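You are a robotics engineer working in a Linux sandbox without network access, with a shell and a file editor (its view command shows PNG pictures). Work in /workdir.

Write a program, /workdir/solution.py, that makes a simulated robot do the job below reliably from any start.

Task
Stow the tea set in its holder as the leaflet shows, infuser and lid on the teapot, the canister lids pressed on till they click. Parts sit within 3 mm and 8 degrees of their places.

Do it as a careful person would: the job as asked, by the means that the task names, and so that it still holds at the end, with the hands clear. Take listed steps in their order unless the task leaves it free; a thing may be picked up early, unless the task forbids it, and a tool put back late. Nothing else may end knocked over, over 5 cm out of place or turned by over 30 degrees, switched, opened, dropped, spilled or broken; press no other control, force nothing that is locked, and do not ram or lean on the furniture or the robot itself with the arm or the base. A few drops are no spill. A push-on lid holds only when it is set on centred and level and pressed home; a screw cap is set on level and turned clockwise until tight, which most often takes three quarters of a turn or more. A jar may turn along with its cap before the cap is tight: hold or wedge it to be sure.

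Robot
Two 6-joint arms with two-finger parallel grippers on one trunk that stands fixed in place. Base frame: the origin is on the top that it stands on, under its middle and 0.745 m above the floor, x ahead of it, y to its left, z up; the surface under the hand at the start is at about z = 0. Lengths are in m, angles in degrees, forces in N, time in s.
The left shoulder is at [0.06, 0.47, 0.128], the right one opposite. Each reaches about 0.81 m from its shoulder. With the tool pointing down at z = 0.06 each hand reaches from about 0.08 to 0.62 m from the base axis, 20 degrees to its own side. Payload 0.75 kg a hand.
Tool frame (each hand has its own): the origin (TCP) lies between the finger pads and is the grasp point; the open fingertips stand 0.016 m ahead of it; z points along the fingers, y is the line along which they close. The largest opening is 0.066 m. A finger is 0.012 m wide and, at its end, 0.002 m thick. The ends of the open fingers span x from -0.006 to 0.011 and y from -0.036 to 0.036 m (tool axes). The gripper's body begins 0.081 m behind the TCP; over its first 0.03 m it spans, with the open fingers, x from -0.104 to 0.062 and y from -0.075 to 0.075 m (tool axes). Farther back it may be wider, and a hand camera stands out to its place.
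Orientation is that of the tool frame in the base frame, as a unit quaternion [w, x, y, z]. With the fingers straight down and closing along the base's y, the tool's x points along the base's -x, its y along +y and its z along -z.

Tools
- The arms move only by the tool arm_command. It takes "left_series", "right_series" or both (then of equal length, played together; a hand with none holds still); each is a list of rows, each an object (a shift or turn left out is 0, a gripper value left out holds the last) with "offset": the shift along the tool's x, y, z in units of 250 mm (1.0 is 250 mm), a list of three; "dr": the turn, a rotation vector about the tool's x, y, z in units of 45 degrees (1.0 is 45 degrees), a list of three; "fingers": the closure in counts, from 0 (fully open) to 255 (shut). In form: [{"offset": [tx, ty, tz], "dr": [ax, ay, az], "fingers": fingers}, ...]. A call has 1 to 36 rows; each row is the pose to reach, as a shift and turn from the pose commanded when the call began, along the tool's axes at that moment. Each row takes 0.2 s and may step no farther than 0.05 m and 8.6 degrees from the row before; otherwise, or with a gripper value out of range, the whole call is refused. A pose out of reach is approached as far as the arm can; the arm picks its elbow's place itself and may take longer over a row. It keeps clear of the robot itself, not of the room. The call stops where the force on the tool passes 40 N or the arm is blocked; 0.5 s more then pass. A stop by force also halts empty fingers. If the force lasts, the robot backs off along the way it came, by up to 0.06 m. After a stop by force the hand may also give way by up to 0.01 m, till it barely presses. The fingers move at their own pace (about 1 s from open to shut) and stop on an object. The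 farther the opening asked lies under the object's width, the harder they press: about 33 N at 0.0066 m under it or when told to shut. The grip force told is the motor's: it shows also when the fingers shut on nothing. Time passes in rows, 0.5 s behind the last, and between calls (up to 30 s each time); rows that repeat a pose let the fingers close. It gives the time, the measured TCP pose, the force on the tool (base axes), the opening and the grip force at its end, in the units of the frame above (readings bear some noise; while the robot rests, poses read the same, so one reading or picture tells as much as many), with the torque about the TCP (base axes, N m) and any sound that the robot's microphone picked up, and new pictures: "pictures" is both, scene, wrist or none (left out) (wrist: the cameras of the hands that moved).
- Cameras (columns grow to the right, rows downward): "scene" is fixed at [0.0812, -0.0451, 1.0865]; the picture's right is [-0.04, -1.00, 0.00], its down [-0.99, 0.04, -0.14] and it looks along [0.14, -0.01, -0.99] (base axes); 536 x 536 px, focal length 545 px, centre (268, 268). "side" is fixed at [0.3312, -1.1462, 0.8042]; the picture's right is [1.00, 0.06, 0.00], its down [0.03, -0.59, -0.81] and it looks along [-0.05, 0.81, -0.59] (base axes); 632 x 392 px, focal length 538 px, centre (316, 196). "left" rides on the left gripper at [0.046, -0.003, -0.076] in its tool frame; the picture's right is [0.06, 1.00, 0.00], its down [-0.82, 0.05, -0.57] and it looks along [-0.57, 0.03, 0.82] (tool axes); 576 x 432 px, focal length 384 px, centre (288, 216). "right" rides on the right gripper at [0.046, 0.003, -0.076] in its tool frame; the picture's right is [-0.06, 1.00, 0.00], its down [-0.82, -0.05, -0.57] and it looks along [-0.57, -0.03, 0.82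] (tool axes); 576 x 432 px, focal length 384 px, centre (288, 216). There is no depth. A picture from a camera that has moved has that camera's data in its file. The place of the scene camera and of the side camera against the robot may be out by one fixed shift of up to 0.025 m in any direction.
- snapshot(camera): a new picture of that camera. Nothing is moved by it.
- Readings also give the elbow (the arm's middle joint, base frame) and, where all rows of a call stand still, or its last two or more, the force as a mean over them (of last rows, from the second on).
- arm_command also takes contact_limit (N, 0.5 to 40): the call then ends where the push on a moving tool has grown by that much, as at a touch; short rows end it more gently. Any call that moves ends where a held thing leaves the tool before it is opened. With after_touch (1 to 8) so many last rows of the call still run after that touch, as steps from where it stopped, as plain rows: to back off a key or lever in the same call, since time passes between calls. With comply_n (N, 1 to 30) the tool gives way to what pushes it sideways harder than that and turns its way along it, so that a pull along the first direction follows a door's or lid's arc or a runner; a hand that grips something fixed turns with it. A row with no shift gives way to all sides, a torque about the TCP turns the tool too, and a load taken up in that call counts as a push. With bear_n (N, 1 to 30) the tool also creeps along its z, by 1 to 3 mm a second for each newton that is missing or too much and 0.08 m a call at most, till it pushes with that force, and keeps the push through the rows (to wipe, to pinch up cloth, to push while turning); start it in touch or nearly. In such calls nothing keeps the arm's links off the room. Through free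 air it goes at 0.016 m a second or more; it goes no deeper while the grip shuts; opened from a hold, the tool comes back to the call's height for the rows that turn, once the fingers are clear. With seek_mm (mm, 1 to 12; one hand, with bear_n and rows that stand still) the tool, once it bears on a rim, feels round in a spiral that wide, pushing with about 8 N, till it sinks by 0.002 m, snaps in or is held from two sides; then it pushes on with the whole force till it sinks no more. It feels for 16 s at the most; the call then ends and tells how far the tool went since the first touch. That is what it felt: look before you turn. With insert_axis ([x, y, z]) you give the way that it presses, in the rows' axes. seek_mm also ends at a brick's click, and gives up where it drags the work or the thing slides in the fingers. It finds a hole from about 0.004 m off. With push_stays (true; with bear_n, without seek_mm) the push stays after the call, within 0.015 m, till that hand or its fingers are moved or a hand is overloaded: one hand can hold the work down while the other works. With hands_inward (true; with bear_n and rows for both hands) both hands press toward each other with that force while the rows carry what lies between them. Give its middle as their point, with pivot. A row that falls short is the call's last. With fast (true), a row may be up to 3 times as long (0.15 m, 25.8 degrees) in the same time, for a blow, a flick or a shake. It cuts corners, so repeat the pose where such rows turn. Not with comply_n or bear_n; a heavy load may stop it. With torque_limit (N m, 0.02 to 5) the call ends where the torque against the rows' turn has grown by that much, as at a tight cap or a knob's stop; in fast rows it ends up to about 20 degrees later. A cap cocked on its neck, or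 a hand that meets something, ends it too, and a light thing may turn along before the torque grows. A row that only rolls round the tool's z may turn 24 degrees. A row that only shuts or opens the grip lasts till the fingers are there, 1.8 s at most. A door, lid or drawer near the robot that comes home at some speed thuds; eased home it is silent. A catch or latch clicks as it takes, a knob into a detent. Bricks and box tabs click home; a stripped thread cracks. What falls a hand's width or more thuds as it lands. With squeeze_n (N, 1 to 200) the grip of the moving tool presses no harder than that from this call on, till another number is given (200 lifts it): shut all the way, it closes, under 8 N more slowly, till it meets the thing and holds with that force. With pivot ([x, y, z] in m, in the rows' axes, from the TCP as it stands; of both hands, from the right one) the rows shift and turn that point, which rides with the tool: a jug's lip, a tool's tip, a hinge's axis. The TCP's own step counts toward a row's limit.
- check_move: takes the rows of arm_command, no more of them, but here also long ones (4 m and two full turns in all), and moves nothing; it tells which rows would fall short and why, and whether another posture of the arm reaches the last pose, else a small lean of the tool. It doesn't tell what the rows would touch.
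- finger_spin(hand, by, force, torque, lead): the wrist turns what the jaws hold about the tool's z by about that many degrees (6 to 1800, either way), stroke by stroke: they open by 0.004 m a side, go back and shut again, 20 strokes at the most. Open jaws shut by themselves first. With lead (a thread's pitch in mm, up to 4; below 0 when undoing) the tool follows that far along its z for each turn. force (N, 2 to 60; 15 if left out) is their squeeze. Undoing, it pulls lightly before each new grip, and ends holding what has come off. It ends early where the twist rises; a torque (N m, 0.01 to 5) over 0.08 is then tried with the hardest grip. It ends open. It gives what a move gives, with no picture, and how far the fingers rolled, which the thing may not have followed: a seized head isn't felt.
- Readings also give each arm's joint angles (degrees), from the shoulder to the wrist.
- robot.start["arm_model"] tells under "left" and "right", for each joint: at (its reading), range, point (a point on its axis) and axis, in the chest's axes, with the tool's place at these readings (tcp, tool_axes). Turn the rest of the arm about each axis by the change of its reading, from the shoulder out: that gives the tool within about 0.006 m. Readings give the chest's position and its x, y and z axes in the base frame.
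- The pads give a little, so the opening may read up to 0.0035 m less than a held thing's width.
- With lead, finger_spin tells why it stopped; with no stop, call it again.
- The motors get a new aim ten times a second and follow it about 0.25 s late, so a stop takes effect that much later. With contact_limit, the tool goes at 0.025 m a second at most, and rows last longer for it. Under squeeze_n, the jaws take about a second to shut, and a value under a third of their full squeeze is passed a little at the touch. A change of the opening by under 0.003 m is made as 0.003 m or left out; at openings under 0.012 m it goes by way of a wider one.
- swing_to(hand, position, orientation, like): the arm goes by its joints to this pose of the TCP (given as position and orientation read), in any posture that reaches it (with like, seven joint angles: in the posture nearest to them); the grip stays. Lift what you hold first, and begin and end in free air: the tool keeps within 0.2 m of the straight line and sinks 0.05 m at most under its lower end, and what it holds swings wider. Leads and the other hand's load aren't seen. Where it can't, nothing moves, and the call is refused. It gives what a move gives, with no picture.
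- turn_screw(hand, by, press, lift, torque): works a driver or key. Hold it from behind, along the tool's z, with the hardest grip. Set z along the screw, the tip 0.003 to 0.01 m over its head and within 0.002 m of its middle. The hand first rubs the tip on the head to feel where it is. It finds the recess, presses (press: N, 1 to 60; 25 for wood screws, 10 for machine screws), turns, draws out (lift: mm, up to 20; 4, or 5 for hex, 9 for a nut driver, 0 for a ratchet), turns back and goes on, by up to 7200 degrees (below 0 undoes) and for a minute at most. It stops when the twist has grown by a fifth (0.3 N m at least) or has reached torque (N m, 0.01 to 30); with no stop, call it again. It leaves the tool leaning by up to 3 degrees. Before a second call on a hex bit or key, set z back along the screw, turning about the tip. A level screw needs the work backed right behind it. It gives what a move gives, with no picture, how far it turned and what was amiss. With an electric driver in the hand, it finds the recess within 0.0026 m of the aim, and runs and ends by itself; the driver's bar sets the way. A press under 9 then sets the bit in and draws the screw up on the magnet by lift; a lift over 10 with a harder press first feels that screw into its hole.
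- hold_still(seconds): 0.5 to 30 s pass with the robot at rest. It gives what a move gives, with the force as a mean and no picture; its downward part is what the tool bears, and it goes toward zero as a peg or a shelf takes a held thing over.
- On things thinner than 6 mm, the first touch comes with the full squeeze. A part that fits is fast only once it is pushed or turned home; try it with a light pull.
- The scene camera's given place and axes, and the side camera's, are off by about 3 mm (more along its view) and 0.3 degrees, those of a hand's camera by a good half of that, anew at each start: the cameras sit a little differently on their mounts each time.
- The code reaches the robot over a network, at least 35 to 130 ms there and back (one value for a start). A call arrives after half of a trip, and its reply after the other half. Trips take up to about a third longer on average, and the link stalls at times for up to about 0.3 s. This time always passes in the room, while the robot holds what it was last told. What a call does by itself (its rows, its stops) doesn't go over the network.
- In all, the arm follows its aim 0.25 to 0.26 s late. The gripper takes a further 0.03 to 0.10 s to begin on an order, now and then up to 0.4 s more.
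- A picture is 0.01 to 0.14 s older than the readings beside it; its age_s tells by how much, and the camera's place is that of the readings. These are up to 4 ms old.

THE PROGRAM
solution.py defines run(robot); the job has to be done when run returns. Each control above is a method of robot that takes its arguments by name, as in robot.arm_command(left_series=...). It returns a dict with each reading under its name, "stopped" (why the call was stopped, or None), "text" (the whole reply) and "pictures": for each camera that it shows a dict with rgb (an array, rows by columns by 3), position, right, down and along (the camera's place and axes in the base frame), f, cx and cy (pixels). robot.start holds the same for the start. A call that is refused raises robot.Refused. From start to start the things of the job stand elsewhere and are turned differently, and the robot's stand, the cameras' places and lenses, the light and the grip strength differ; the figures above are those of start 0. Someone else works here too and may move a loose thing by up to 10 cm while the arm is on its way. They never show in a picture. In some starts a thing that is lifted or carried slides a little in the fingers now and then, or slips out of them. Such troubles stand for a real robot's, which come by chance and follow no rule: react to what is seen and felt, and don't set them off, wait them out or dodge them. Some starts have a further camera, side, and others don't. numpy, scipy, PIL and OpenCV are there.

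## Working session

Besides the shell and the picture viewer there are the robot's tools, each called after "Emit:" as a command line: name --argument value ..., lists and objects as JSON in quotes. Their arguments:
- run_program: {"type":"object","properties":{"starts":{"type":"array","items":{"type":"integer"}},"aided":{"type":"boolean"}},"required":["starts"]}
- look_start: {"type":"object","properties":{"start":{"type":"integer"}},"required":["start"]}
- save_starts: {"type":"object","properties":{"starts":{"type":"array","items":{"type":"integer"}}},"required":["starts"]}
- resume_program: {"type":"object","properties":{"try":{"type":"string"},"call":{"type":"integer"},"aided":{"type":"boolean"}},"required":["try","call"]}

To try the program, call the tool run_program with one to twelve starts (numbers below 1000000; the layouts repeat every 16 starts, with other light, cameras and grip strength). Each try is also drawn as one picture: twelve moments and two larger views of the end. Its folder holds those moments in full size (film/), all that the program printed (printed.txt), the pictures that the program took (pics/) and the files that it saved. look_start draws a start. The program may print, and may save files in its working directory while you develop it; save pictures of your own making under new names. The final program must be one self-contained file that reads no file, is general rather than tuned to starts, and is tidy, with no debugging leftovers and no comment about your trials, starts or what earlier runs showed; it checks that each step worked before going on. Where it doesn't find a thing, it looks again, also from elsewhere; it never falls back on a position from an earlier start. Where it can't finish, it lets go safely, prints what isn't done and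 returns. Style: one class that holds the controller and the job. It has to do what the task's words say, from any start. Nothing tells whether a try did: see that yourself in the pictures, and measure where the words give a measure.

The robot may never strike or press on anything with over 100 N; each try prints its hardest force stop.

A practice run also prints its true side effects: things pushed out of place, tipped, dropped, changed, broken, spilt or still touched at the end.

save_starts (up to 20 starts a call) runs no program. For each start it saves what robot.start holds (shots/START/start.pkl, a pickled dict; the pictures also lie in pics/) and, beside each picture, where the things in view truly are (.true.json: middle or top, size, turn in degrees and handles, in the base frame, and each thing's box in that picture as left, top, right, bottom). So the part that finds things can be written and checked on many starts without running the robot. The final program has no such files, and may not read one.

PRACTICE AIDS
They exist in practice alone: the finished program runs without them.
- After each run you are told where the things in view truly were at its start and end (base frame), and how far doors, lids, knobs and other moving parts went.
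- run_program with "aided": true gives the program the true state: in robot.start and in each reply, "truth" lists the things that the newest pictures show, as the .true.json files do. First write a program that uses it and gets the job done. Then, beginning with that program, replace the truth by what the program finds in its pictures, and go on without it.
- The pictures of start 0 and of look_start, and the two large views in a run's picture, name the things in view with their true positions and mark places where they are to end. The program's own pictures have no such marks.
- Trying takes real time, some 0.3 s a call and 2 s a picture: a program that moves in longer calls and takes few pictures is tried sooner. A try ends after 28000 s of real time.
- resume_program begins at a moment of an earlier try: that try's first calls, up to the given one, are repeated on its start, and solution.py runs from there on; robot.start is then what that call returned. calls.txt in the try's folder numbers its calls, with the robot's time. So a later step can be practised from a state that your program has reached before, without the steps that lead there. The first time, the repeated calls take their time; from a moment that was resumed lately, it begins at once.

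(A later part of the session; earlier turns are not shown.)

```bash
cd /workdir; cat src/d_kinds.py src/e_room.py src/f_finding.py
```

```text
# --------------------------------------------------------------------------------- the tea set

def tongs_shape():
    """Two tapering slats on edge that meet at -x. Their short ends count as much as a good part of their length."""
    def edge(line, side, height):
        return line_edges(MM * np.array([(x, side * y, height) for x, y in line]), MM * (0.5 if line in ends else 4))

    outer, inner = [(-70, 3.65), (70, 10.85)], [(-42, 0.5), (70, 8.55)]
    ends = [(-70, 0), (-70, 3.3)], [(70, 8.7), (70, 10.7)]
    tops = [edge(line, side, 16) for line in (outer, inner, *ends) for side in (1, -1)]

    def outline(eye):
        return joined(tops + [edge(outer, side, 0) for side in (1, -1) if side * eye[1] > 0.02]
                      + [edge(end, side, 0) for end in ends for side in (1, -1) if eye[0] / MM / end[0][0] > 1.15])

    body = MM * np.array([(x, side * y, z) for x, y in np.linspace(*outer, 15) for side in (1, -1) for z in (0, 16)])
    return Record(outline=outline, rising=False, body=body, hull=body, radius=0.006, height=0.016, ring=None)


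def kind(shape, colour, tip, width, turns=None, posts=(), aft=0):
    """How a kind of part looks and is gripped (mm and degrees).

    `tip` is the height of the fingertips and `width` the opening in a grip. A part that is not round has
    `turns`, the headings from which it may be gripped, and `posts`: x, radius and top of what juts out.
    A long one is gripped `aft` of its middle, so that the camera looks down on its near end.
    """
    return Record(shape=shape, colour=colour, tip=tip * MM, width=width * MM, turns=turns, aft=aft * MM,
                  posts=MM * np.array(posts, float).reshape(-1, 3))


TEAPOT = turned_shape([(20, 0), (27.8, 7.9), (29.7, 20.6), (27.7, 34.6), (20, 45)], [(17.76, 45.3)],
                      tubes=[[(28, 33.9, 3.1), (46.6, 39, 3.1), (52.3, 26.5, 3.1), (43.1, 13.2, 3.1), (28, 10.7, 3.1)],
                             [(-28, 26, 5.7), (-39.1, 30.6, 4.9), (-47.3, 43.5, 3.4)]])
INFUSER = turned_shape([(14, 0), (15.8, 3.5), (15.8, 27.8), (20.35, 27.81), (20.35, 38)],
                       [(14.6, 38), (20.35, 38), (13.35, 36.8)])
TEAPOT_LID = turned_shape([(10.6, 0), (12.2, 1.5), (12.2, 7), (20.65, 7.01), (20.65, 7.3), (5.1, 14.5), (6.55, 16.4),
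                           (6.55, 24.2), (4, 26)], [(20.65, 7.3)])
PITCHER = turned_shape([(18, 0), (24.5, 7), (24.7, 26), (21.6, 47.9), (23.35, 60)], [(23.35, 60)],
                       lip=((0, 2, 6, 14, 25, 40), (5.6, 5.4, 4.3, 2.2, 0.6, 0)))
CANISTER = turned_shape([(20.1, 0), (21.4, 1.2), (21.4, 50), (18.4, 50.01), (18.4, 60)], [(17.85, 60), (21.4, 50)])
CANISTER_LID = turned_shape([(22.5, 0), (22.5, 15.3), (21.7, 16.3)], [(21.7, 16.3), (22.5, 0)])
AROMA_CUP = turned_shape([(12.8, 0), (15.5, 5), (16.1, 30), (16.45, 50)], [(13.35, 50), (16.45, 50)])
TASTING_CUP = turned_shape([(16, 0), (22.4, 7.7), (23.7, 22), (24.35, 36)], [(24.35, 36), (21.3, 36)])
# Red and blue against green, in logarithms and relative to the table. White, steel and black are plain.
TINTS = {"plain": (0.12, -0.08), "green": (-0.05, -0.2), "blue": (-0.12, 0.2), "clay": (0.42, -0.18), "gold": (0.26, -0.55)}
KINDS = {
    "teapot": kind(TEAPOT, "clay", 20, 59.5, turns=(0, 15, -15, 30, -30, 180, 165, -165, 150, -150),
                   posts=[(43, 12, 42), (-41, 11, 46)]),
    "infuser": kind(INFUSER, "plain", 30.5, 40.5),
    "teapot lid": kind(TEAPOT_LID, "clay", 15, 13),
    "pitcher": kind(PITCHER, "blue", 23, 49, turns=(0, 15, -15, 30, -30, 45, -45, 180, 165, -165, 150, -150, 135, -135)),
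    "black canister": kind(CANISTER, "plain", 32, 42.5),
    "gold canister": kind(CANISTER, "gold", 32, 42.5),
    "black lid": kind(CANISTER_LID, "plain", 3.5, 45),
    "gold lid": kind(CANISTER_LID, "gold", 3.5, 45),
    "aroma cup": kind(AROMA_CUP, "plain", 32, 32),
    "tasting cup": kind(TASTING_CUP, "green", 21, 48),
    "tongs": kind(tongs_shape(), "clay", 8, 14.5, turns=(0, 180), aft=45,
                  posts=[(x, 9 + x / 18, 16) for x in range(-63, 64, 14)]),
}


def place(kind, depth, pocket=None, yaw=0, on=None, height=None):
    """A place in a pocket of the holder or `on` another part; the part sinks in by `depth` (mm)."""
    x, y = POCKETS[pocket][:2] if pocket in POCKETS else pocket or (0, 0)
    return Record(kind=kind, depth=depth * MM, on=on,
                  pose=standing(x, y, HOLDER_TOP - depth * MM if on is None else height * MM, yaw * DEG))


# In the leaflet's order.
PLACES = {
    "teapot": place("teapot", 18, "teapot", yaw=-90),
    "infuser": place("infuser", 28, on="teapot", height=17),
    "teapot lid": place("teapot lid", 7, on="infuser", height=31),
    "pitcher": place("pitcher", 18, "pitcher", yaw=-90),
    **{name: place(name, 18, name) for name in ("black canister", "gold canister")},
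    **{f"{colour} lid": place(f"{colour} lid", 10, on=f"{colour} canister", height=50) for colour in ("black", "gold")},
    **{f"aroma cup {n}": place("aroma cup", 18, f"aroma cup {n}") for n in range(4)},
    **{f"tasting cup {n}": place("tasting cup", 14, f"tasting cup {n}") for n in range(4)},
    "tongs": place("tongs", 6, (-0.096, 0), yaw=-90),
}


# ------------------------------------------------------------------------------------ the room

BACK_WALL, NEAREST_LEFT_WALL, WALL_BEYOND_THINGS = 0.685, 0.58, 0.135
TABLE_CELLS = np.array([(x, y, 0) for x in np.arange(-0.03, 0.63, 0.02) for y in np.arange(-0.64, 0.65, 0.02)])
PAD, FINGERTIP = np.array([0.003, 0, 0.010]), np.array([0.003, 0, 0.016])
FULL_OPENING, HAND_HALF_WIDTH = 0.066, 0.075
FINGER_EDGES = np.vstack([np.linspace(tip, root, 9) for tip, root in (
    ((8.3, 0, 16), (16, 7, -60)), ((-1.6, 0, 16), (-29, 8, -60)),
    ((8.3, 3.4, 16), (23, 35, -60)), ((-1.6, 3.4, 16), (-29, 30, -60)))] + [[(26, 42, -46), (26, 20, -46), (-15, 42, -46)]])
GRIPPER_BODY = MM * np.array(
    [(x, y, z) for z in (-81, -111) for x in (-40, -13, 13, 40) for y in range(-75, 76, 25)]
    + [(x, y, z) for z in (-81, -111) for x in (-104, -82, -60, 65) for y in (-28, 0, 28)]
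    + [(64, y, -64) for y in (-22, 0, 22)]
    + [(45 * x, 45 * y, z) for z in (-150, -200) for x, y in ((1, 0), (-1, 0), (0, 1), (0, -1))], float)
# Posts are upright cylinders: x, y, radius, top. These are the camera mast and the feet of the arms.
ROBOT_POSTS = np.array([(0, 0, 0.058, 0.085), (-0.005, 0, 0.04, 0.9)] + [
    (x, y, radius, top) for y in (0.47, -0.47)
    for x, radius, top in ((0.06, 0.112, 0.015), (0.06, 0.088, 0.12), (0.06, 0.076, 0.19), (-0.08, 0.085, 0.095))])


def stands_on_table(thing):
    return tilt_of(thing.pose) < 3 * DEG and thing.pose[2, 3] < 0.006


def middle_of(kind, pose):
    return carried(pose, KINDS[kind].shape.height / 2 * UP)


def posts_of(thing):
    kind, pose = KINDS[thing.kind], thing.pose
    radius, height = kind.shape.radius, kind.shape.height
    if tilt_of(pose) < 15 * DEG:
        posts = np.vstack([(0, radius, height), kind.posts])
        tops = carried(pose, posts[:, :1] * (1, 0, 0) + posts[:, 2:] * UP)
        return np.c_[tops[:, :2], posts[:, 1], tops[:, 2]]
    points = carried(pose, kind.shape.hull)
    return np.c_[points[:, :2], np.full(len(points), 4 * MM), np.full(len(points), points[:, 2].max())]


def clearance(room, points):
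    """Each point's distance from the holder, the leaflet, the posts and the walls."""
    def outside(*gaps):
        gaps = np.array(gaps)
        return np.where(gaps.max(0) > 0, norm(np.maximum(gaps, 0), axis=0), gaps.max(0))

    posts = outside(norm(points[:, None, :2] - room.posts[:, :2], axis=2) - room.posts[:, 2], points[:, 2:] - room.posts[:, 3])
    x, y, z = carried(inv(room.leaflet), points).T
    leaflet = outside(z * np.sin(LEAFLET_LEAN) - x * np.cos(LEAFLET_LEAN), abs(y) - room.leaflet_half, z - 0.285) - 8 * MM
    x, y, z = carried(inv(room.holder), points).T
    holder = outside(abs(x) - HOLDER_HALF[0], abs(y) - HOLDER_HALF[1], z - HOLDER_TOP)
    return np.min([posts.min(1), leaflet, holder, BACK_WALL - points[:, 0], room.left_wall - points[:, 1]], 0)


def hand_clearance(room, hand, pose, joints, opening, load=None):
    """The least room left round the arm, its gripper and the points of a load (in tool axes).

    The fingertips may come close to the table and to the holder's top.
    """
    fingers = carried(pose, np.vstack(on_fingers(FINGER_EDGES, opening)))
    body = carried(pose, GRIPPER_BODY)
    upper_arm = about_z(joints[0]) @ about_y(joints[1] + ELBOW_BEND)[:, 2]
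    elbow = SHOULDER[hand] + UPPER_ARM * upper_arm
    forearm = np.linspace(elbow, pose[:3, 3] - HAND_LENGTH * pose[:3, 2], 5)
    along = np.clip((body - SHOULDER[hand]) @ upper_arm, 0, UPPER_ARM)
    over_holder = np.all(abs(carried(inv(room.holder), fingers)[:, :2]) < HOLDER_HALF, 1)
    floor = HOLDER_TOP * over_holder
    above = fingers[:, 2] - floor
    fingers[:, 2] += over_holder * np.clip(0.015 - above, 0, 0.015) * (above > -MM)
    gaps = [clearance(room, np.vstack([fingers, body])).min(), above.min() + 0.012, body[:, 2].min() - 0.005,
            clearance(room, forearm).min() - 0.04, room.left_wall - elbow[1] - 0.065,
            norm(body - SHOULDER[hand] - np.outer(along, upper_arm), axis=1).min() - 0.04]
    if load is not None:
        load = carried(pose, load)
        gaps += [clearance(room, load).min(), load[:, 2].min()]
    return min(gaps)


LEANS = (0, 10, -10, 18, -18, 25, -25, 32, -32)
STEEP_LEANS = (40, -40, 48, -48, 56, -56)
HOVER = 0.018


def grip_on(kind, turn, lean):
    """The tool's pose in the thing's axes."""
    rotation = pointing_down(turn, lean)
    pad = about_z(turn) @ (-kind.aft, 0, kind.tip + 0.006 * np.cos(lean) + 0.005 * abs(np.sin(lean)))
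    return frame(pad - rotation @ PAD, rotation)


def backed_off(kind, grip, gap):
    """The grip drawn back along the fingers till their tips are so far clear of the thing."""
    near = kind.shape.body[abs(kind.shape.body[:, 0] - carried(grip, PAD)[0]) < 0.035]
    return grip @ frame((0, 0, carried(inv(grip), near)[:, 2].min() - FINGERTIP[2] - gap))


def look_at(kind, grip):
    """The pose behind a grip from which the camera has the whole thing in view."""
    length = np.ptp(kind.shape.hull[:, 0]) - kind.aft
    return backed_off(kind, grip, 0.026 + 0.4 * length) @ frame((max(0.4 * length - 0.015 - kind.aft / 4, 0), 0, 0))


def stations(kind, pose, grip, height):
    """The tool's poses in taking or leaving a thing: at the grip, so far above it, and looking on."""
    return [pose @ grip, raised(pose @ grip, height), pose @ look_at(kind, grip)]


def wide(kind):
    return min(kind.width + 0.016, FULL_OPENING)


def loose(kind):
    return min(kind.width + 0.009, FULL_OPENING)


# ------------------------------------------------------------------------------------- finding

def top_view(view, height, corner, size, step):
    """The picture laid out on a level plane: the points, their colours, and which of them are in sight."""
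    x, y = np.meshgrid(corner[0] + step * np.arange(size[0]), corner[1] + step * np.arange(size[1]), indexing="ij")
    points = np.stack([x, y, np.full(x.shape, height)], -1)
    pixels = project(view, points)
    return points, sample(view.rgb, pixels), in_sight(view, pixels)


def find_holder(view, filled=()):
    """The best fit of the holder to the scene camera's picture: a wooden board with the pockets' outlines."""
    step = 4 * MM
    points, colours, seen = top_view(view, HOLDER_TOP, (0, -0.5), (175, 250), step)
    warmth = np.log((colours[..., 0] + 5) / (colours[..., 2] + 5)) * seen
    wood = np.clip((warmth - 0.25) / 0.25, 0, 1).astype(np.float32)
    offsets = step * np.stack(np.meshgrid(*[np.arange(-56, 57)] * 2, indexing="ij"), -1)
    guesses = []
    for yaw in DEG * np.arange(-45, 46, 5):
        beyond = np.max(abs(offsets @ about_z(yaw)[:2, :2]) - HOLDER_HALF, -1)
        match = cv2.filter2D(wood, -1, np.float32((beyond < 0) * 2 - (beyond < 0.02)), borderType=cv2.BORDER_CONSTANT)
        guesses.append((match.max(), yaw, points.reshape(-1, 3)[match.argmax()]))
    fits = [fit_edges(view, holder_shape(filled), standing(x, y, 0, yaw), (8, 8, 15, 0.1, 0.1, 3), reach=4, restarts=3)
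            for _, yaw, (x, y, _) in sorted(guesses, key=lambda guess: -guess[0])[:3]]
    return max(fits, key=lambda fit: fit.support)


def find_leaflet(view, holder):
    """The foot of the leaflet, which leans behind the holder, or None."""
    shape = flat_shape(np.vstack([LEAFLET_CORNERS, LEAFLET_CORNERS[:1]]) / MM, spacing=8, rising=True)
    fits = [fit_edges(view, shape, standing(x, holder[1, 3] + y, holder[2, 3]), (10, 12, 2, 0.1, 1, 1.5), reach=4)
            for x in (0.51, 0.54) for y in np.linspace(-0.1, 0.1, 9)]
    best = max(fits, key=lambda fit: fit.support)
    return best.pose if best.support > 0.7 else None


def in_full_view(view, spots):
    """Whether a thing that stands on each spot would show whole, near and from well above."""
    round_about = np.vstack([ring_edges(0.03, height, 6)[0] for height in (0, 0.05)])
    rays = view.pose[:3, 3] - spots
    return (in_sight(view, project(view, spots[:, None] + round_about)).all(1)
            & (norm(rays, axis=1) < 0.48) & (unit(rays)[:, 2] > 0.65))


def masked(view):
    """A copy of the view in which more may be hidden."""
    edge_strength(view)
    return Record(**{**vars(view), "hidden": view.hidden.copy()})


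def pixels_within(view, points):
    """Marks the pixels in sight within the convex hull of the points."""
    marked = Record(**{**vars(view), "hidden": np.zeros_like(view.hidden)})
    hide(marked, points, 0)
    return marked.hidden > view.hidden


def table_colour(view):
    """The colour of the table in this picture, taken from the bluer half of what is in sight of it."""
    _, colours, seen = top_view(view, 0, (-0.05, -0.6), (140, 240), 5 * MM)
    colours = colours[seen] if seen.sum() > 20 else view.rgb[::8, ::8].reshape(-1, 3)
    blueness = (colours[:, 2] + 6) / (colours[:, 0] + 6)
    return np.median(colours[blueness >= np.median(blueness)], 0)


def tint_of(colours, table):
    """Red and blue against green, in logarithms and relative to the table."""
    logs = np.log((colours + 4) / (table + 4))
    return logs[..., [0, 2]] - logs[..., 1:2]


def colour_at(view, kind, pose, table):
    """The name of the colour that shows where a part of this kind would be.

    A canister's tea does not count, and its shoulder counts as much as its side, which mirrors the table.
    """
    inside = pixels_within(view, carried(pose, kind.shape.body))
    patches = [view.rgb[inside]]
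    if kind.shape is CANISTER:
        shoulder = carried(pose, ring_edges(0.0199, 0.05, 60)[0])
        pixels = project(view, shoulder[np.argsort(norm(shoulder - view.pose[:3, 3], axis=1))[:26]])
        patches = [view.rgb[inside & ~pixels_within(view, carried(pose, ring_edges(0.019, CANISTER.height, 16)[0]))],
                   sample(view.rgb, pixels[None])[0][in_sight(view, pixels)]]
    tint = np.mean([tint_of(patch.mean(0), table) for patch in patches if len(patch)] or [np.zeros(2)], 0)
    return min(TINTS, key=lambda name: norm(tint - TINTS[name]))


def is_gold(view, kind, pose):
    return colour_at(view, kind, pose, table_colour(view)) in ("gold", "clay")


def upright_guesses(view, table):
    """Where parts may stand on the table, by the rings of their tops; the tongs as a long brown streak."""
    level, eye = 0.02, view.pose[2, 3]
    middle = on_level(view, view.centre * (1, 0.7), level)[:2]
    points, colours, seen = top_view(view, level, middle - 0.28, (560, 560), MM)
    dx, dy = (cv2.Sobel(np.log(colours + 20), cv2.CV_32F, *order) * 0.375 for order in ((0, 1), (1, 0)))
    xx, xy, yy = ((a * b).sum(2) for a, b in ((dx, dx), (dx, dy), (dy, dy)))
    fields = [field * seen / (xx + yy + 0.02) for field in (xx - yy, 2 * xy)]
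    x, y = np.meshgrid(*[np.arange(-45, 46)] * 2, indexing="ij")
    for name, kind in KINDS.items():
        if kind.shape.ring is not None:
            radius, height = kind.shape.ring
            ring = np.exp(-0.5 * ((np.hypot(x, y) - radius / MM * (eye - level) / (eye - height)) / 0.9) ** 2)
            match = sum(cv2.filter2D(field, -1, np.float32(ring / ring.sum() * wave(2 * np.arctan2(y, x))),
                                     borderType=cv2.BORDER_CONSTANT) for field, wave in zip(fields, (np.cos, np.sin)))
            peaks = points[(match == cv2.dilate(match, np.ones((15, 15)))) & (match > 0.36)]
            yield from ((name, standing(*spot[:2])) for spot in on_level(view, project(view, peaks), height))
    brown = cv2.morphologyEx(np.uint8(seen & (tint_of(colours, table)[..., 0] > 0.27)), cv2.MORPH_CLOSE, np.ones((5, 5)))
    for contour in cv2.findContours(brown, cv2.RETR_EXTERNAL, cv2.CHAIN_APPROX_SIMPLE)[0]:
        (column, row), (width, length), angle = cv2.minAreaRect(contour)
        if 115 < max(width, length) < 165 and min(width, length) < 45:
            spot = on_level(view, project(view, points[0, 0] + MM * np.array([row, column, 0])), 0.012)
            yield "tongs", standing(*spot[:2], 0, (90 * (width > length) - angle) * DEG)


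def fit_any_turn(view, name, guess, spread):
    """Fits a part whose turn about its upright axis is not known."""
    kind = KINDS[name]
    if not kind.turns:
        return fit_edges(view, kind.shape, guess, (*spread, 0), reach=3, restarts=2)
    fits = [fit_edges(view, kind.shape, guess @ standing(0, 0, 0, turn * DEG), (*spread, 3.5), reach=3)
            for turn in range(0, 360, 180 if name == "tongs" else 10)]
    best = max(fits, key=lambda fit: fit.support)
    return fit_edges(view, kind.shape, best.pose, (1, 1, 0.5, 0.1, 0.1, 6), search=False, reach=3, restarts=4)


def share_in_sight(view, thing):
    return in_sight(view, project(view, carried(thing.pose, KINDS[thing.kind].shape.hull))).mean()


def evidence(fit):
    return fit.seen * (fit.support - 0.25)


def spot_things(view):
    """The parts that stand on the table; of rival readings of one spot, that with the most edges."""
    table, found = table_colour(view), []
    for name, guess in upright_guesses(view, table):
        if name == "tongs" or colour_at(view, KINDS[name], guess, table) == KINDS[name].colour:
            fit = fit_any_turn(view, name, guess, (6 if name == "tongs" else 2, 2, 1.2, 0.3, 0.3))
            if fit.support > 0.48:
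                found.append(Record(kind=name, pose=fit.pose, place=None, evidence=evidence(fit)))
    kept = []
    for thing in sorted(found, key=lambda thing: -thing.evidence):
        tops = [project(view, carried(each.pose, KINDS[each.kind].shape.height * UP)) for each in [thing] + kept]
        if all(norm(tops[0] - top) > 0.025 * view.f / norm(thing.pose[:3, 3] - view.pose[:3, 3]) for top in tops[1:]):
            kept.append(thing)
    return [thing for thing in kept if share_in_sight(view, thing) > 0.85]
```

```bash
cd /workdir; cat src/g_class.py
```

```text
# ------------------------------------------------------------------------------ controller, job

class Setback(Exception):
    """A step did not go as planned; the job looks again and goes on."""


class NoWay(Setback):
    """A move was not begun, as no clear way was found."""


class Lost(Setback):
    """A thing was not found anywhere."""


class TeaSetStower:
    """Drives the two arms and does the job."""

    def __init__(self, robot):
        self.robot = robot
        self.arms = {hand: Record(hand=hand, side=np.zeros(6), error=np.zeros(len(ERROR_SPREAD)), sights=[], rests=[],
                                  friction=FRICTION, bias=np.zeros(6), offset=np.zeros(6), droop=np.ones(6), in_step=False,
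                                  opening=FULL_OPENING, held=None, grip=None, parked=False) for hand in HANDS}
        self.things = []
        self.holder = standing(0.36, 0)
        self.leaflet, self.leaflet_half = standing(0.50, 0), 0.35
        self.left_wall = NEAREST_LEFT_WALL
        self.scene_error, self.calibrated = np.eye(4), False
        self.last_seen, self.doubts, self.clicked = {}, Counter(), set()
        self.filling, self.tried, self.trouble, self.attempt = None, [], None, 0
        self.note(robot.start)
        for arm in self.arms.values():
            arm.aim = arm.read
            arm.mount = inv(arm.read) @ camera_pose(robot.start["pictures"][arm.hand])
            self.find_mount(arm, robot.start["pictures"][arm.hand])

    # ---------------------------------------------------------------------------------- moving

    def note(self, reply):
        for arm in self.arms.values():
            w, x, y, z = reply[f"{arm.hand}_orientation"]
            arm.read = frame(reply[f"{arm.hand}_position"], Rotation.from_quat([x, y, z, w]).as_matrix())
            arm.joints = inverse(arm.hand, arm.read)
            arm.width = reply[f"{arm.hand}_grip_width"]
        if any(sound in str(reply.get("heard")) for sound in ("snap", "click")):
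            self.clicked.add(self.filling)

    @staticmethod
    def tool(arm):
        return true_tool(arm.hand, arm.joints, arm.error)

    def get_in_step(self, arm):
        """Makes the commanded pose known again, as it is not at the start or after a stop."""
        x, y, z, w = Rotation.from_matrix(arm.read[:3, :3]).as_quat()
        aim = arm.read
        try:
            reply = self.robot.swing_to(hand=arm.hand, position=aim[:3, 3].tolist(), orientation=[w, x, y, z])
        except self.robot.Refused:
            return
        self.note(reply)
        arm.aim, arm.in_step = (arm.read, False) if reply["stopped"] else (aim, True)

    def play(self, arm, aims, opening=None, **options):
        """Commands the poses one after the other, in as many rows and calls as that takes."""
        poses = [arm.aim]
        for aim in aims:
            last = poses[-1]
            count = int(max(norm(aim[:3, 3] - last[:3, 3]) / 0.049, norm(vector_of(last[:3, :3].T @ aim[:3, :3])) / (8.5 * DEG))) + 1
            poses += [between(last, aim, (n + 1) / count) for n in range(count)]
        fingers = {}
        if opening is not None:
            arm.opening = opening
            fingers = {"fingers": int(np.clip(round(255 * (1 - opening / FULL_OPENING)), 0, 255))}
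        for first in range(1, len(poses), 36):
            steps = [inv(arm.aim) @ pose for pose in poses[first:first + 36]]
            rows = [{"offset": (step[:3, 3] / 0.25).tolist(), "dr": (vector_of(step[:3, :3]) / (45 * DEG)).tolist(), **fingers}
                    for step in steps]
            reply = self.robot.arm_command(**{f"{arm.hand}_series": rows}, **options)
            self.note(reply)
            arm.aim = poses[first:first + 36][-1]
            if reply["stopped"] or "out of reach" in reply["text"]:
                arm.aim, arm.in_step = arm.read, False
                raise Setback(f"the {arm.hand} arm was stopped: {reply['stopped'] or 'out of reach'}")
        return reply

    def drive(self, arm, path, afresh=False, opening=None):
        """Leads the joints along a path. Each aim runs ahead by the joint's friction and makes up for its sag.

        A short move goes on from the present aim, so that a joint that need not move stays as it is.
        """
        def lead(joints):
            return arm.side * arm.friction - arm.droop * sag(arm.hand, joints)

        shown = inverse(arm.hand, arm.aim) - arm.joints - lead(arm.joints)
        arm.offset = -arm.bias if afresh else arm.offset + TRUST * (shown - arm.offset)
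        aims, last = [], arm.joints
        for joints in path:
            step = np.where(abs(joints - last) > 0.02 * DEG, joints - last, 0)
            arm.side, last = np.clip(arm.side + BRISKNESS * step / arm.friction, -1, 1), last + step
            aims.append(forward(arm.hand, joints + lead(joints) + arm.offset))
        moved = (abs(path[-1] - arm.joints) > 1.5 * DEG) & (abs(arm.side) == 1)
        arm.parked = False
        self.play(arm, aims + aims[-1:], opening)
        if afresh and arm.in_step and not arm.held:
            self.learn_friction(arm, moved)

    @staticmethod
    def learn_friction(arm, moved):
        """Fits each joint's friction, sag and bias to where it has come to rest so far."""
        arm.rests.append(np.c_[arm.joints - inverse(arm.hand, arm.aim), -arm.side * FRICTION, sag(arm.hand, arm.joints),
                               np.full(6, 0.1 * DEG)] * moved[:, None] / (0.15 * DEG))
        usual, weight = np.array([1, 1, 0]), np.diag([1 / 0.3 ** 2, 1 / 0.3 ** 2, 1])
        friction, arm.droop, bias = np.transpose([
            np.linalg.solve(rest[:, 1:].T @ rest[:, 1:] + weight, rest[:, 1:].T @ rest[:, 0] + weight @ usual)
            for rest in np.swapaxes(arm.rests, 0, 1)])
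        arm.friction, arm.bias = friction * FRICTION, bias * 0.1 * DEG

    def glide(self, arm, *poses, stride=0.02, opening=None):
        """A short move in straight lines."""
        ways = [straight(a, b, stride) for a, b in zip((self.tool(arm),) + poses, poses)]
        path = [true_joints(arm.hand, pose, arm.error) for way in ways for pose in way]
        if not in_range(path, FULL_RANGE):
            raise NoWay(f"the {arm.hand} arm cannot reach that far")
        self.drive(arm, path, opening=opening)

    def set_fingers(self, arm, opening):
        return self.play(arm, [arm.aim], opening)

    def room(self, *without):
        without += tuple(arm.held for arm in self.arms.values())
        posts = [posts_of(thing) for thing in self.things if thing not in without]
        return Record(posts=np.vstack([ROBOT_POSTS] + posts), holder=self.holder, leaflet=self.leaflet,
                      leaflet_half=self.leaflet_half, left_wall=self.left_wall)

    def travel(self, arm, goal, opening=None):
        """Takes the hand to a pose in free air by the lowest way that keeps clear of everything."""
        for other in self.arms.values():
            if other is not arm and not other.parked and self.calibrated:
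                self.park(other)
        if not arm.in_step:
            self.get_in_step(arm)
        room, start = self.room(), self.tool(arm)
        load = carried(arm.grip, KINDS[arm.held.kind].shape.hull) if arm.held else None
        width = arm.width if opening is None else max(arm.width, opening)

        def room_at(pose):
            joints = true_joints(arm.hand, pose, arm.error)
            return hand_clearance(room, arm.hand, pose, joints, width, load) if in_range(joints, FULL_RANGE) else -1

        wanted = min(0.014, room_at(start) - MM, room_at(goal) - MM)
        lowest = min(start[2, 3], goal[2, 3])
        best = Record(room=-1)
        for lift, pull in itertools.product((0, 0.02, 0.04, 0.07, 0.1, 0.14, 0.19), (0, 0.05, -0.05, 0.11, None)):
            up, over = (lifted(arm, pose, max(lowest + lift - pose[2, 3], 0)) for pose in (start, goal))
            across = by_joints(arm.hand, up, over) if pull is None else swing(arm.hand, up, over, pull)
            poses = straight(start, up) * int(up[2, 3] > start[2, 3]) + across + straight(over, goal) * int(over[2, 3] > goal[2, 3])
            least = np.inf
            for pose, previous in zip(poses, [start] + poses):
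                for probe in (between(previous, pose, 0.5), pose):
                    spare = min(0.014 - wanted, 0.3 * min(apart(probe, start), apart(probe, goal)))
                    least = min(least, room_at(probe) - spare)
                if least <= best.room:
                    break
            if least > best.room:
                best = Record(room=least, poses=poses)
            if least >= wanted:
                break
        if best.room < max(min(wanted, 0) - 0.006, -0.03):
            raise NoWay(f"the {arm.hand} arm finds no clear way")
        self.drive(arm, [true_joints(arm.hand, pose, arm.error) for pose in best.poses], afresh=True, opening=opening)

    def park(self, arm):
        inward = -np.sign(SHOULDER[arm.hand][1]) * 6 * DEG
        arm.parked = True
        try:
            self.travel(arm, frame(SHOULDER[arm.hand] + about_z(inward) @ (0.33, 0, 0.16), pointing_down(inward)))
        except Setback:
            arm.parked = False
            raise
        arm.parked = True

    # ---------------------------------------------------------------------------------- looking

    def look(self, arm):
        return self.view_of(arm, self.robot.snapshot(camera=arm.hand)["pictures"][arm.hand], self.tool(arm), arm.width)

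    @staticmethod
    def view_of(arm, picture, tool, opening):
        """A picture of the hand's camera, with the fingers masked."""
        view = make_view(picture, tool @ arm.mount @ frame(rotation=rotation_of(arm.error[18:])))
        view.tool = tool
        for part in (FINGER_BLADE, FINGER_BASE):
            for points in on_fingers(part, opening):
                hide(view, carried(tool, points), 4)
        return view

    @staticmethod
    def hide_things(view, things):
        for thing in things:
            hide(view, carried(thing.pose, KINDS[thing.kind].shape.hull), 5)

    def hide_room(self, view):
        """Hides the leaflet with its pictures of the parts, and the robot's mast and feet."""
        across = np.linspace(LEAFLET_CORNERS[:2], LEAFLET_CORNERS[:1:-1], 15)
        hide(view, carried(self.leaflet, np.linspace(across[:, 0], across[:, 1], 15).reshape(-1, 3)), 4)
        for x, y, radius, top in ROBOT_POSTS:
            hide(view, np.vstack([ring_edges(radius - 0.012, z, 12, (x, y))[0] for z in np.linspace(0, min(top, 0.2), 5)]), 0)

    def see_holder(self, view, spread, reach=5):
        """The holder as it appears from here, or None. The things' own outlines are left out."""
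        view = masked(view)
        self.hide_things(view, self.things)
        filled = [thing.place for thing in self.placed_things()]
        fit = fit_edges(view, holder_shape(filled), self.holder, spread, view.tool[:3, 3], reach=reach)
        return fit if fit.support > 0.6 and fit.seen >= 20 else None

    def find_mount(self, arm, picture):
        """Places the camera against the fingers that it sees."""
        view = make_view(picture, arm.mount)
        fit = fit_edges(view, fingers_shape(arm.width), np.eye(4), (3, 3, 3, 0.2, 0.2, 0.2), arm.mount[:3, 3], reach=5)
        if fit.support > 0.6:
            arm.mount = inv(fit.pose) @ arm.mount
        return fit.support > 0.6

    def calibrate(self, arm):
        """Looks at the holder from several sides and fits the arm's errors to what it sees."""
        def misfit(error):
            rows = [error / ERROR_SPREAD]
            for joints, camera in arm.sights:
                tool, seen = true_tool(arm.hand, joints, error), camera @ inv(arm.mount @ frame(rotation=rotation_of(error[18:])))
                rows += [(tool - seen)[:3, 3] / (0.6 * MM), vector_of(tool[:3, :3] @ seen[:3, :3].T) / (0.12 * DEG)]
            return np.concatenate(rows)

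        side = np.sign(SHOULDER[arm.hand][1])
        stands = [(-0.05, 0.07, 0.19, 0, 5), (-0.03, 0.03, 0.15, 45, 15), (-0.06, 0.08, 0.15, -50, -8), (0, -0.02, 0.15, 0, 25),
                  (0.02, 0.09, 0.16, 25, -12), (-0.05, 0.02, 0.14, -35, 18), (-0.04, 0.09, 0.17, 70, 0), (0, 0.05, 0.2, -15, 10),
                  (-0.02, 0.1, 0.22, 0, 0), (-0.07, 0.05, 0.2, 20, 10)]
        for x, y, z, turn, lean in stands:
            target = carried(self.holder, (x, side * y, HOLDER_TOP))
            heading = np.arctan2(*(target - SHOULDER[arm.hand])[1::-1]) + side * turn * DEG
            sight = pointing_down(heading, (lean + 22) * DEG)[:, 2]
            goal = frame(rotation=pointing_down(heading, lean * DEG))
            goal[:3, 3] = target - sight * (z + 0.07 - HOLDER_TOP) / -sight[2] - goal[:3, :3] @ arm.mount[:3, 3]
            joints = true_joints(arm.hand, goal, arm.error)
            if not in_range(joints) or hand_clearance(self.room(), arm.hand, goal, joints, FULL_OPENING) < 0.012:
                continue
            self.travel(arm, goal)
            view = self.look(arm)
            spread = (17, 17, 6, 3, 3, 3) if not arm.sights else (6, 6, 4, 1.5, 1.5, 1.5)
            fit = self.see_holder(view, spread, reach=20)
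            if fit and fit.seen > 110 and fit.support > 0.7:
                arm.sights.append((arm.joints, self.holder @ inv(fit.pose) @ view.pose))
                arm.error = least_squares(misfit, arm.error, x_scale=ERROR_SPREAD).x
            if len(arm.sights) >= 7:
                break
        if len(arm.sights) < 3:
            raise Setback(f"the {arm.hand} hand's camera does not make out the holder")

    def look_from_above(self):
        picture = self.robot.snapshot(camera="scene")["pictures"]["scene"]
        return make_view(picture, self.scene_error @ camera_pose(picture))

    def get_bearings(self):
        """Finds the holder and the leaflet from above, then calibrates both arms on the holder."""
        self.withdraw()
        view = self.look_from_above()
        fit = find_holder(view)
        if fit.support < 0.45:
            raise Setback("the scene camera does not show the holder")
        leaflet = find_leaflet(view, fit.pose)
        self.holder = laid_flat(fit.pose)
        if leaflet is not None:
            self.leaflet, self.leaflet_half = laid_flat(leaflet), LEAFLET_HALF
        for arm in self.arms.values():
            arm.sights = []
            self.calibrate(arm)
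            self.park(arm)
        shift = np.mean([arm.error[12:14] for arm in self.arms.values()], 0)
        for arm in self.arms.values():
            arm.error[12:14] -= shift
        self.holder[:2, 3] -= shift
        self.leaflet[:2, 3] -= shift
        self.scene_error = frame((self.holder - fit.pose)[:3, 3]) @ self.scene_error
        self.follow_holder()
        self.calibrated = True

    def follow_holder(self):
        """Looks from above whether the holder has been moved, and if so takes over its new place."""
        view, filled = self.look_from_above(), [thing.place for thing in self.placed_things()]
        old = fit_edges(view, holder_shape(filled), self.holder, (1.5, 1.5, 1, 0.1, 0.1, 0.5))
        new = find_holder(view, filled)
        self.trace("above", old.support, new.support, unlike(new.pose, self.holder))
        if new.support > old.support + 0.15 and unlike(laid_flat(new.pose), self.holder, 0.005, 2 * DEG) > 1:
            for thing in self.placed_things():
                thing.pose = laid_flat(new.pose) @ inv(self.holder) @ thing.pose
            self.holder = laid_flat(new.pose)
            raise Setback("the holder has been moved")

    def lookouts(self, cells, height):
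        """The poses at this height that the arms can take with ease, and the cells that show from each."""
        room, found = self.room(), []
        for arm in self.arms.values():
            view = self.view_of(arm, self.robot.start["pictures"][arm.hand], np.eye(4), FULL_OPENING)
            mount = view.pose
            for bearing, reach, turn, lean in itertools.product(
                    DEG * np.arange(-120, 121, 15), (0.15, 0.24, 0.33, 0.42, 0.5), DEG * np.array([0, 60, -60]), (-22, -8)):
                pose = frame(SHOULDER[arm.hand] + about_z(bearing) @ (reach, 0, height - SHOULDER[arm.hand][2]),
                             pointing_down(bearing + turn, lean * DEG))
                if pose[0, 3] > -0.05 and abs(pose[1, 3]) < 0.6 and self.effort(arm, room, [pose], FULL_OPENING) < 2:
                    view.pose = pose @ mount
                    found.append(Record(arm=arm, pose=pose, shown=in_full_view(view, cells)))
        return found

    def sweep(self, height, focus=None):
        """Gives pictures from above till they cover the table, first round the focus if there is one."""
        cells = TABLE_CELLS[clearance(self.room(*self.things), TABLE_CELLS + 0.045 * UP) > 0.01]
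        worth = np.ones(len(cells)) if focus is None else np.exp(-norm(cells - focus * (1, 1, 0), axis=1) / 0.06)
        lookouts = self.lookouts(cells, height)

        def gain(lookout):
            arm = lookout.arm
            way = norm(inverse(arm.hand, lookout.pose) - arm.joints)
            return worth[lookout.shown].sum() / (1.5 + way + 2 * arm.parked)

        while lookouts := [lookout for lookout in lookouts if np.count_nonzero(worth[lookout.shown]) > 2]:
            best = max(lookouts, key=gain)
            lookouts = [lookout for lookout in lookouts if lookout is not best]
            try:
                self.travel(best.arm, best.pose, FULL_OPENING)
            except NoWay:
                continue
            view = self.look(best.arm)
            yield view
            worth[in_full_view(view, cells)] = 0

    def on_table(self, spots):
        """Whether each spot lies where a thing can stand on the table."""
        near = np.all((spots > TABLE_CELLS.min(0) - 0.03) & (spots < TABLE_CELLS.max(0) + 0.03), 1)
        return near & (clearance(Record(**{**vars(self.room(*self.things)), "left_wall": np.inf}), spots) > 0)

    def loose_things(self, kind=None):
        return [thing for thing in self.things if not thing.place and kind in (None, thing.kind)]

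    def placed_things(self):
        return [thing for thing in self.things if thing.place]

    def forget(self, thing):
        self.last_seen[thing.kind] = thing.pose[:3, 3]
        self.things.remove(thing)

    def take_stock(self, view):
        """Brings the list of loose things up to date with what the picture shows of the table."""
        view = masked(view)
        self.hide_room(view)
        self.hide_things(view, self.placed_things())
        hide(view, carried(self.holder, HOLDER_CORNERS), 2)
        spotted = [thing for thing in spot_things(view) if self.on_table(thing.pose[None, :3, 3])[0]]
        for thing in self.loose_things():
            twin = next((new for new in spotted if apart(new.pose, thing.pose) < 0.022), None)
            if twin:
                spotted.remove(twin)
                clearer, moved = twin.evidence > thing.evidence, apart(twin.pose, thing.pose) > 0.008
                if (clearer or moved) if twin.kind == thing.kind else (
                        clearer and (twin.kind in self.missing() or thing.kind in self.surplus())):
                    thing.kind, thing.pose, thing.evidence = twin.kind, twin.pose, twin.evidence
            elif in_full_view(view, thing.pose[None, :3, 3])[0] and share_in_sight(view, thing) == 1:
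                if fit_edges(view, KINDS[thing.kind].shape, thing.pose, (3, 3, 2, 1, 1, 3), restarts=3).support < 0.35:
                    self.forget(thing)
        self.things += spotted
        self.left_wall = max([self.left_wall] + [thing.pose[1, 3] + HAND_HALF_WIDTH + 0.01 for thing in spotted])
        self.trace("stock", view, spotted)

    def missing(self):
        return Counter(spot.kind for spot in PLACES.values()) - Counter(thing.kind for thing in self.things)

    def surplus(self):
        return Counter(thing.kind for thing in self.things) - Counter(spot.kind for spot in PLACES.values())

    def survey(self):
        for view in self.sweep(0.23):
            self.take_stock(view)
            if not self.missing():
                break
        self.left_wall = max([self.left_wall] + [thing.pose[1, 3] + WALL_BEYOND_THINGS for thing in self.things])
```

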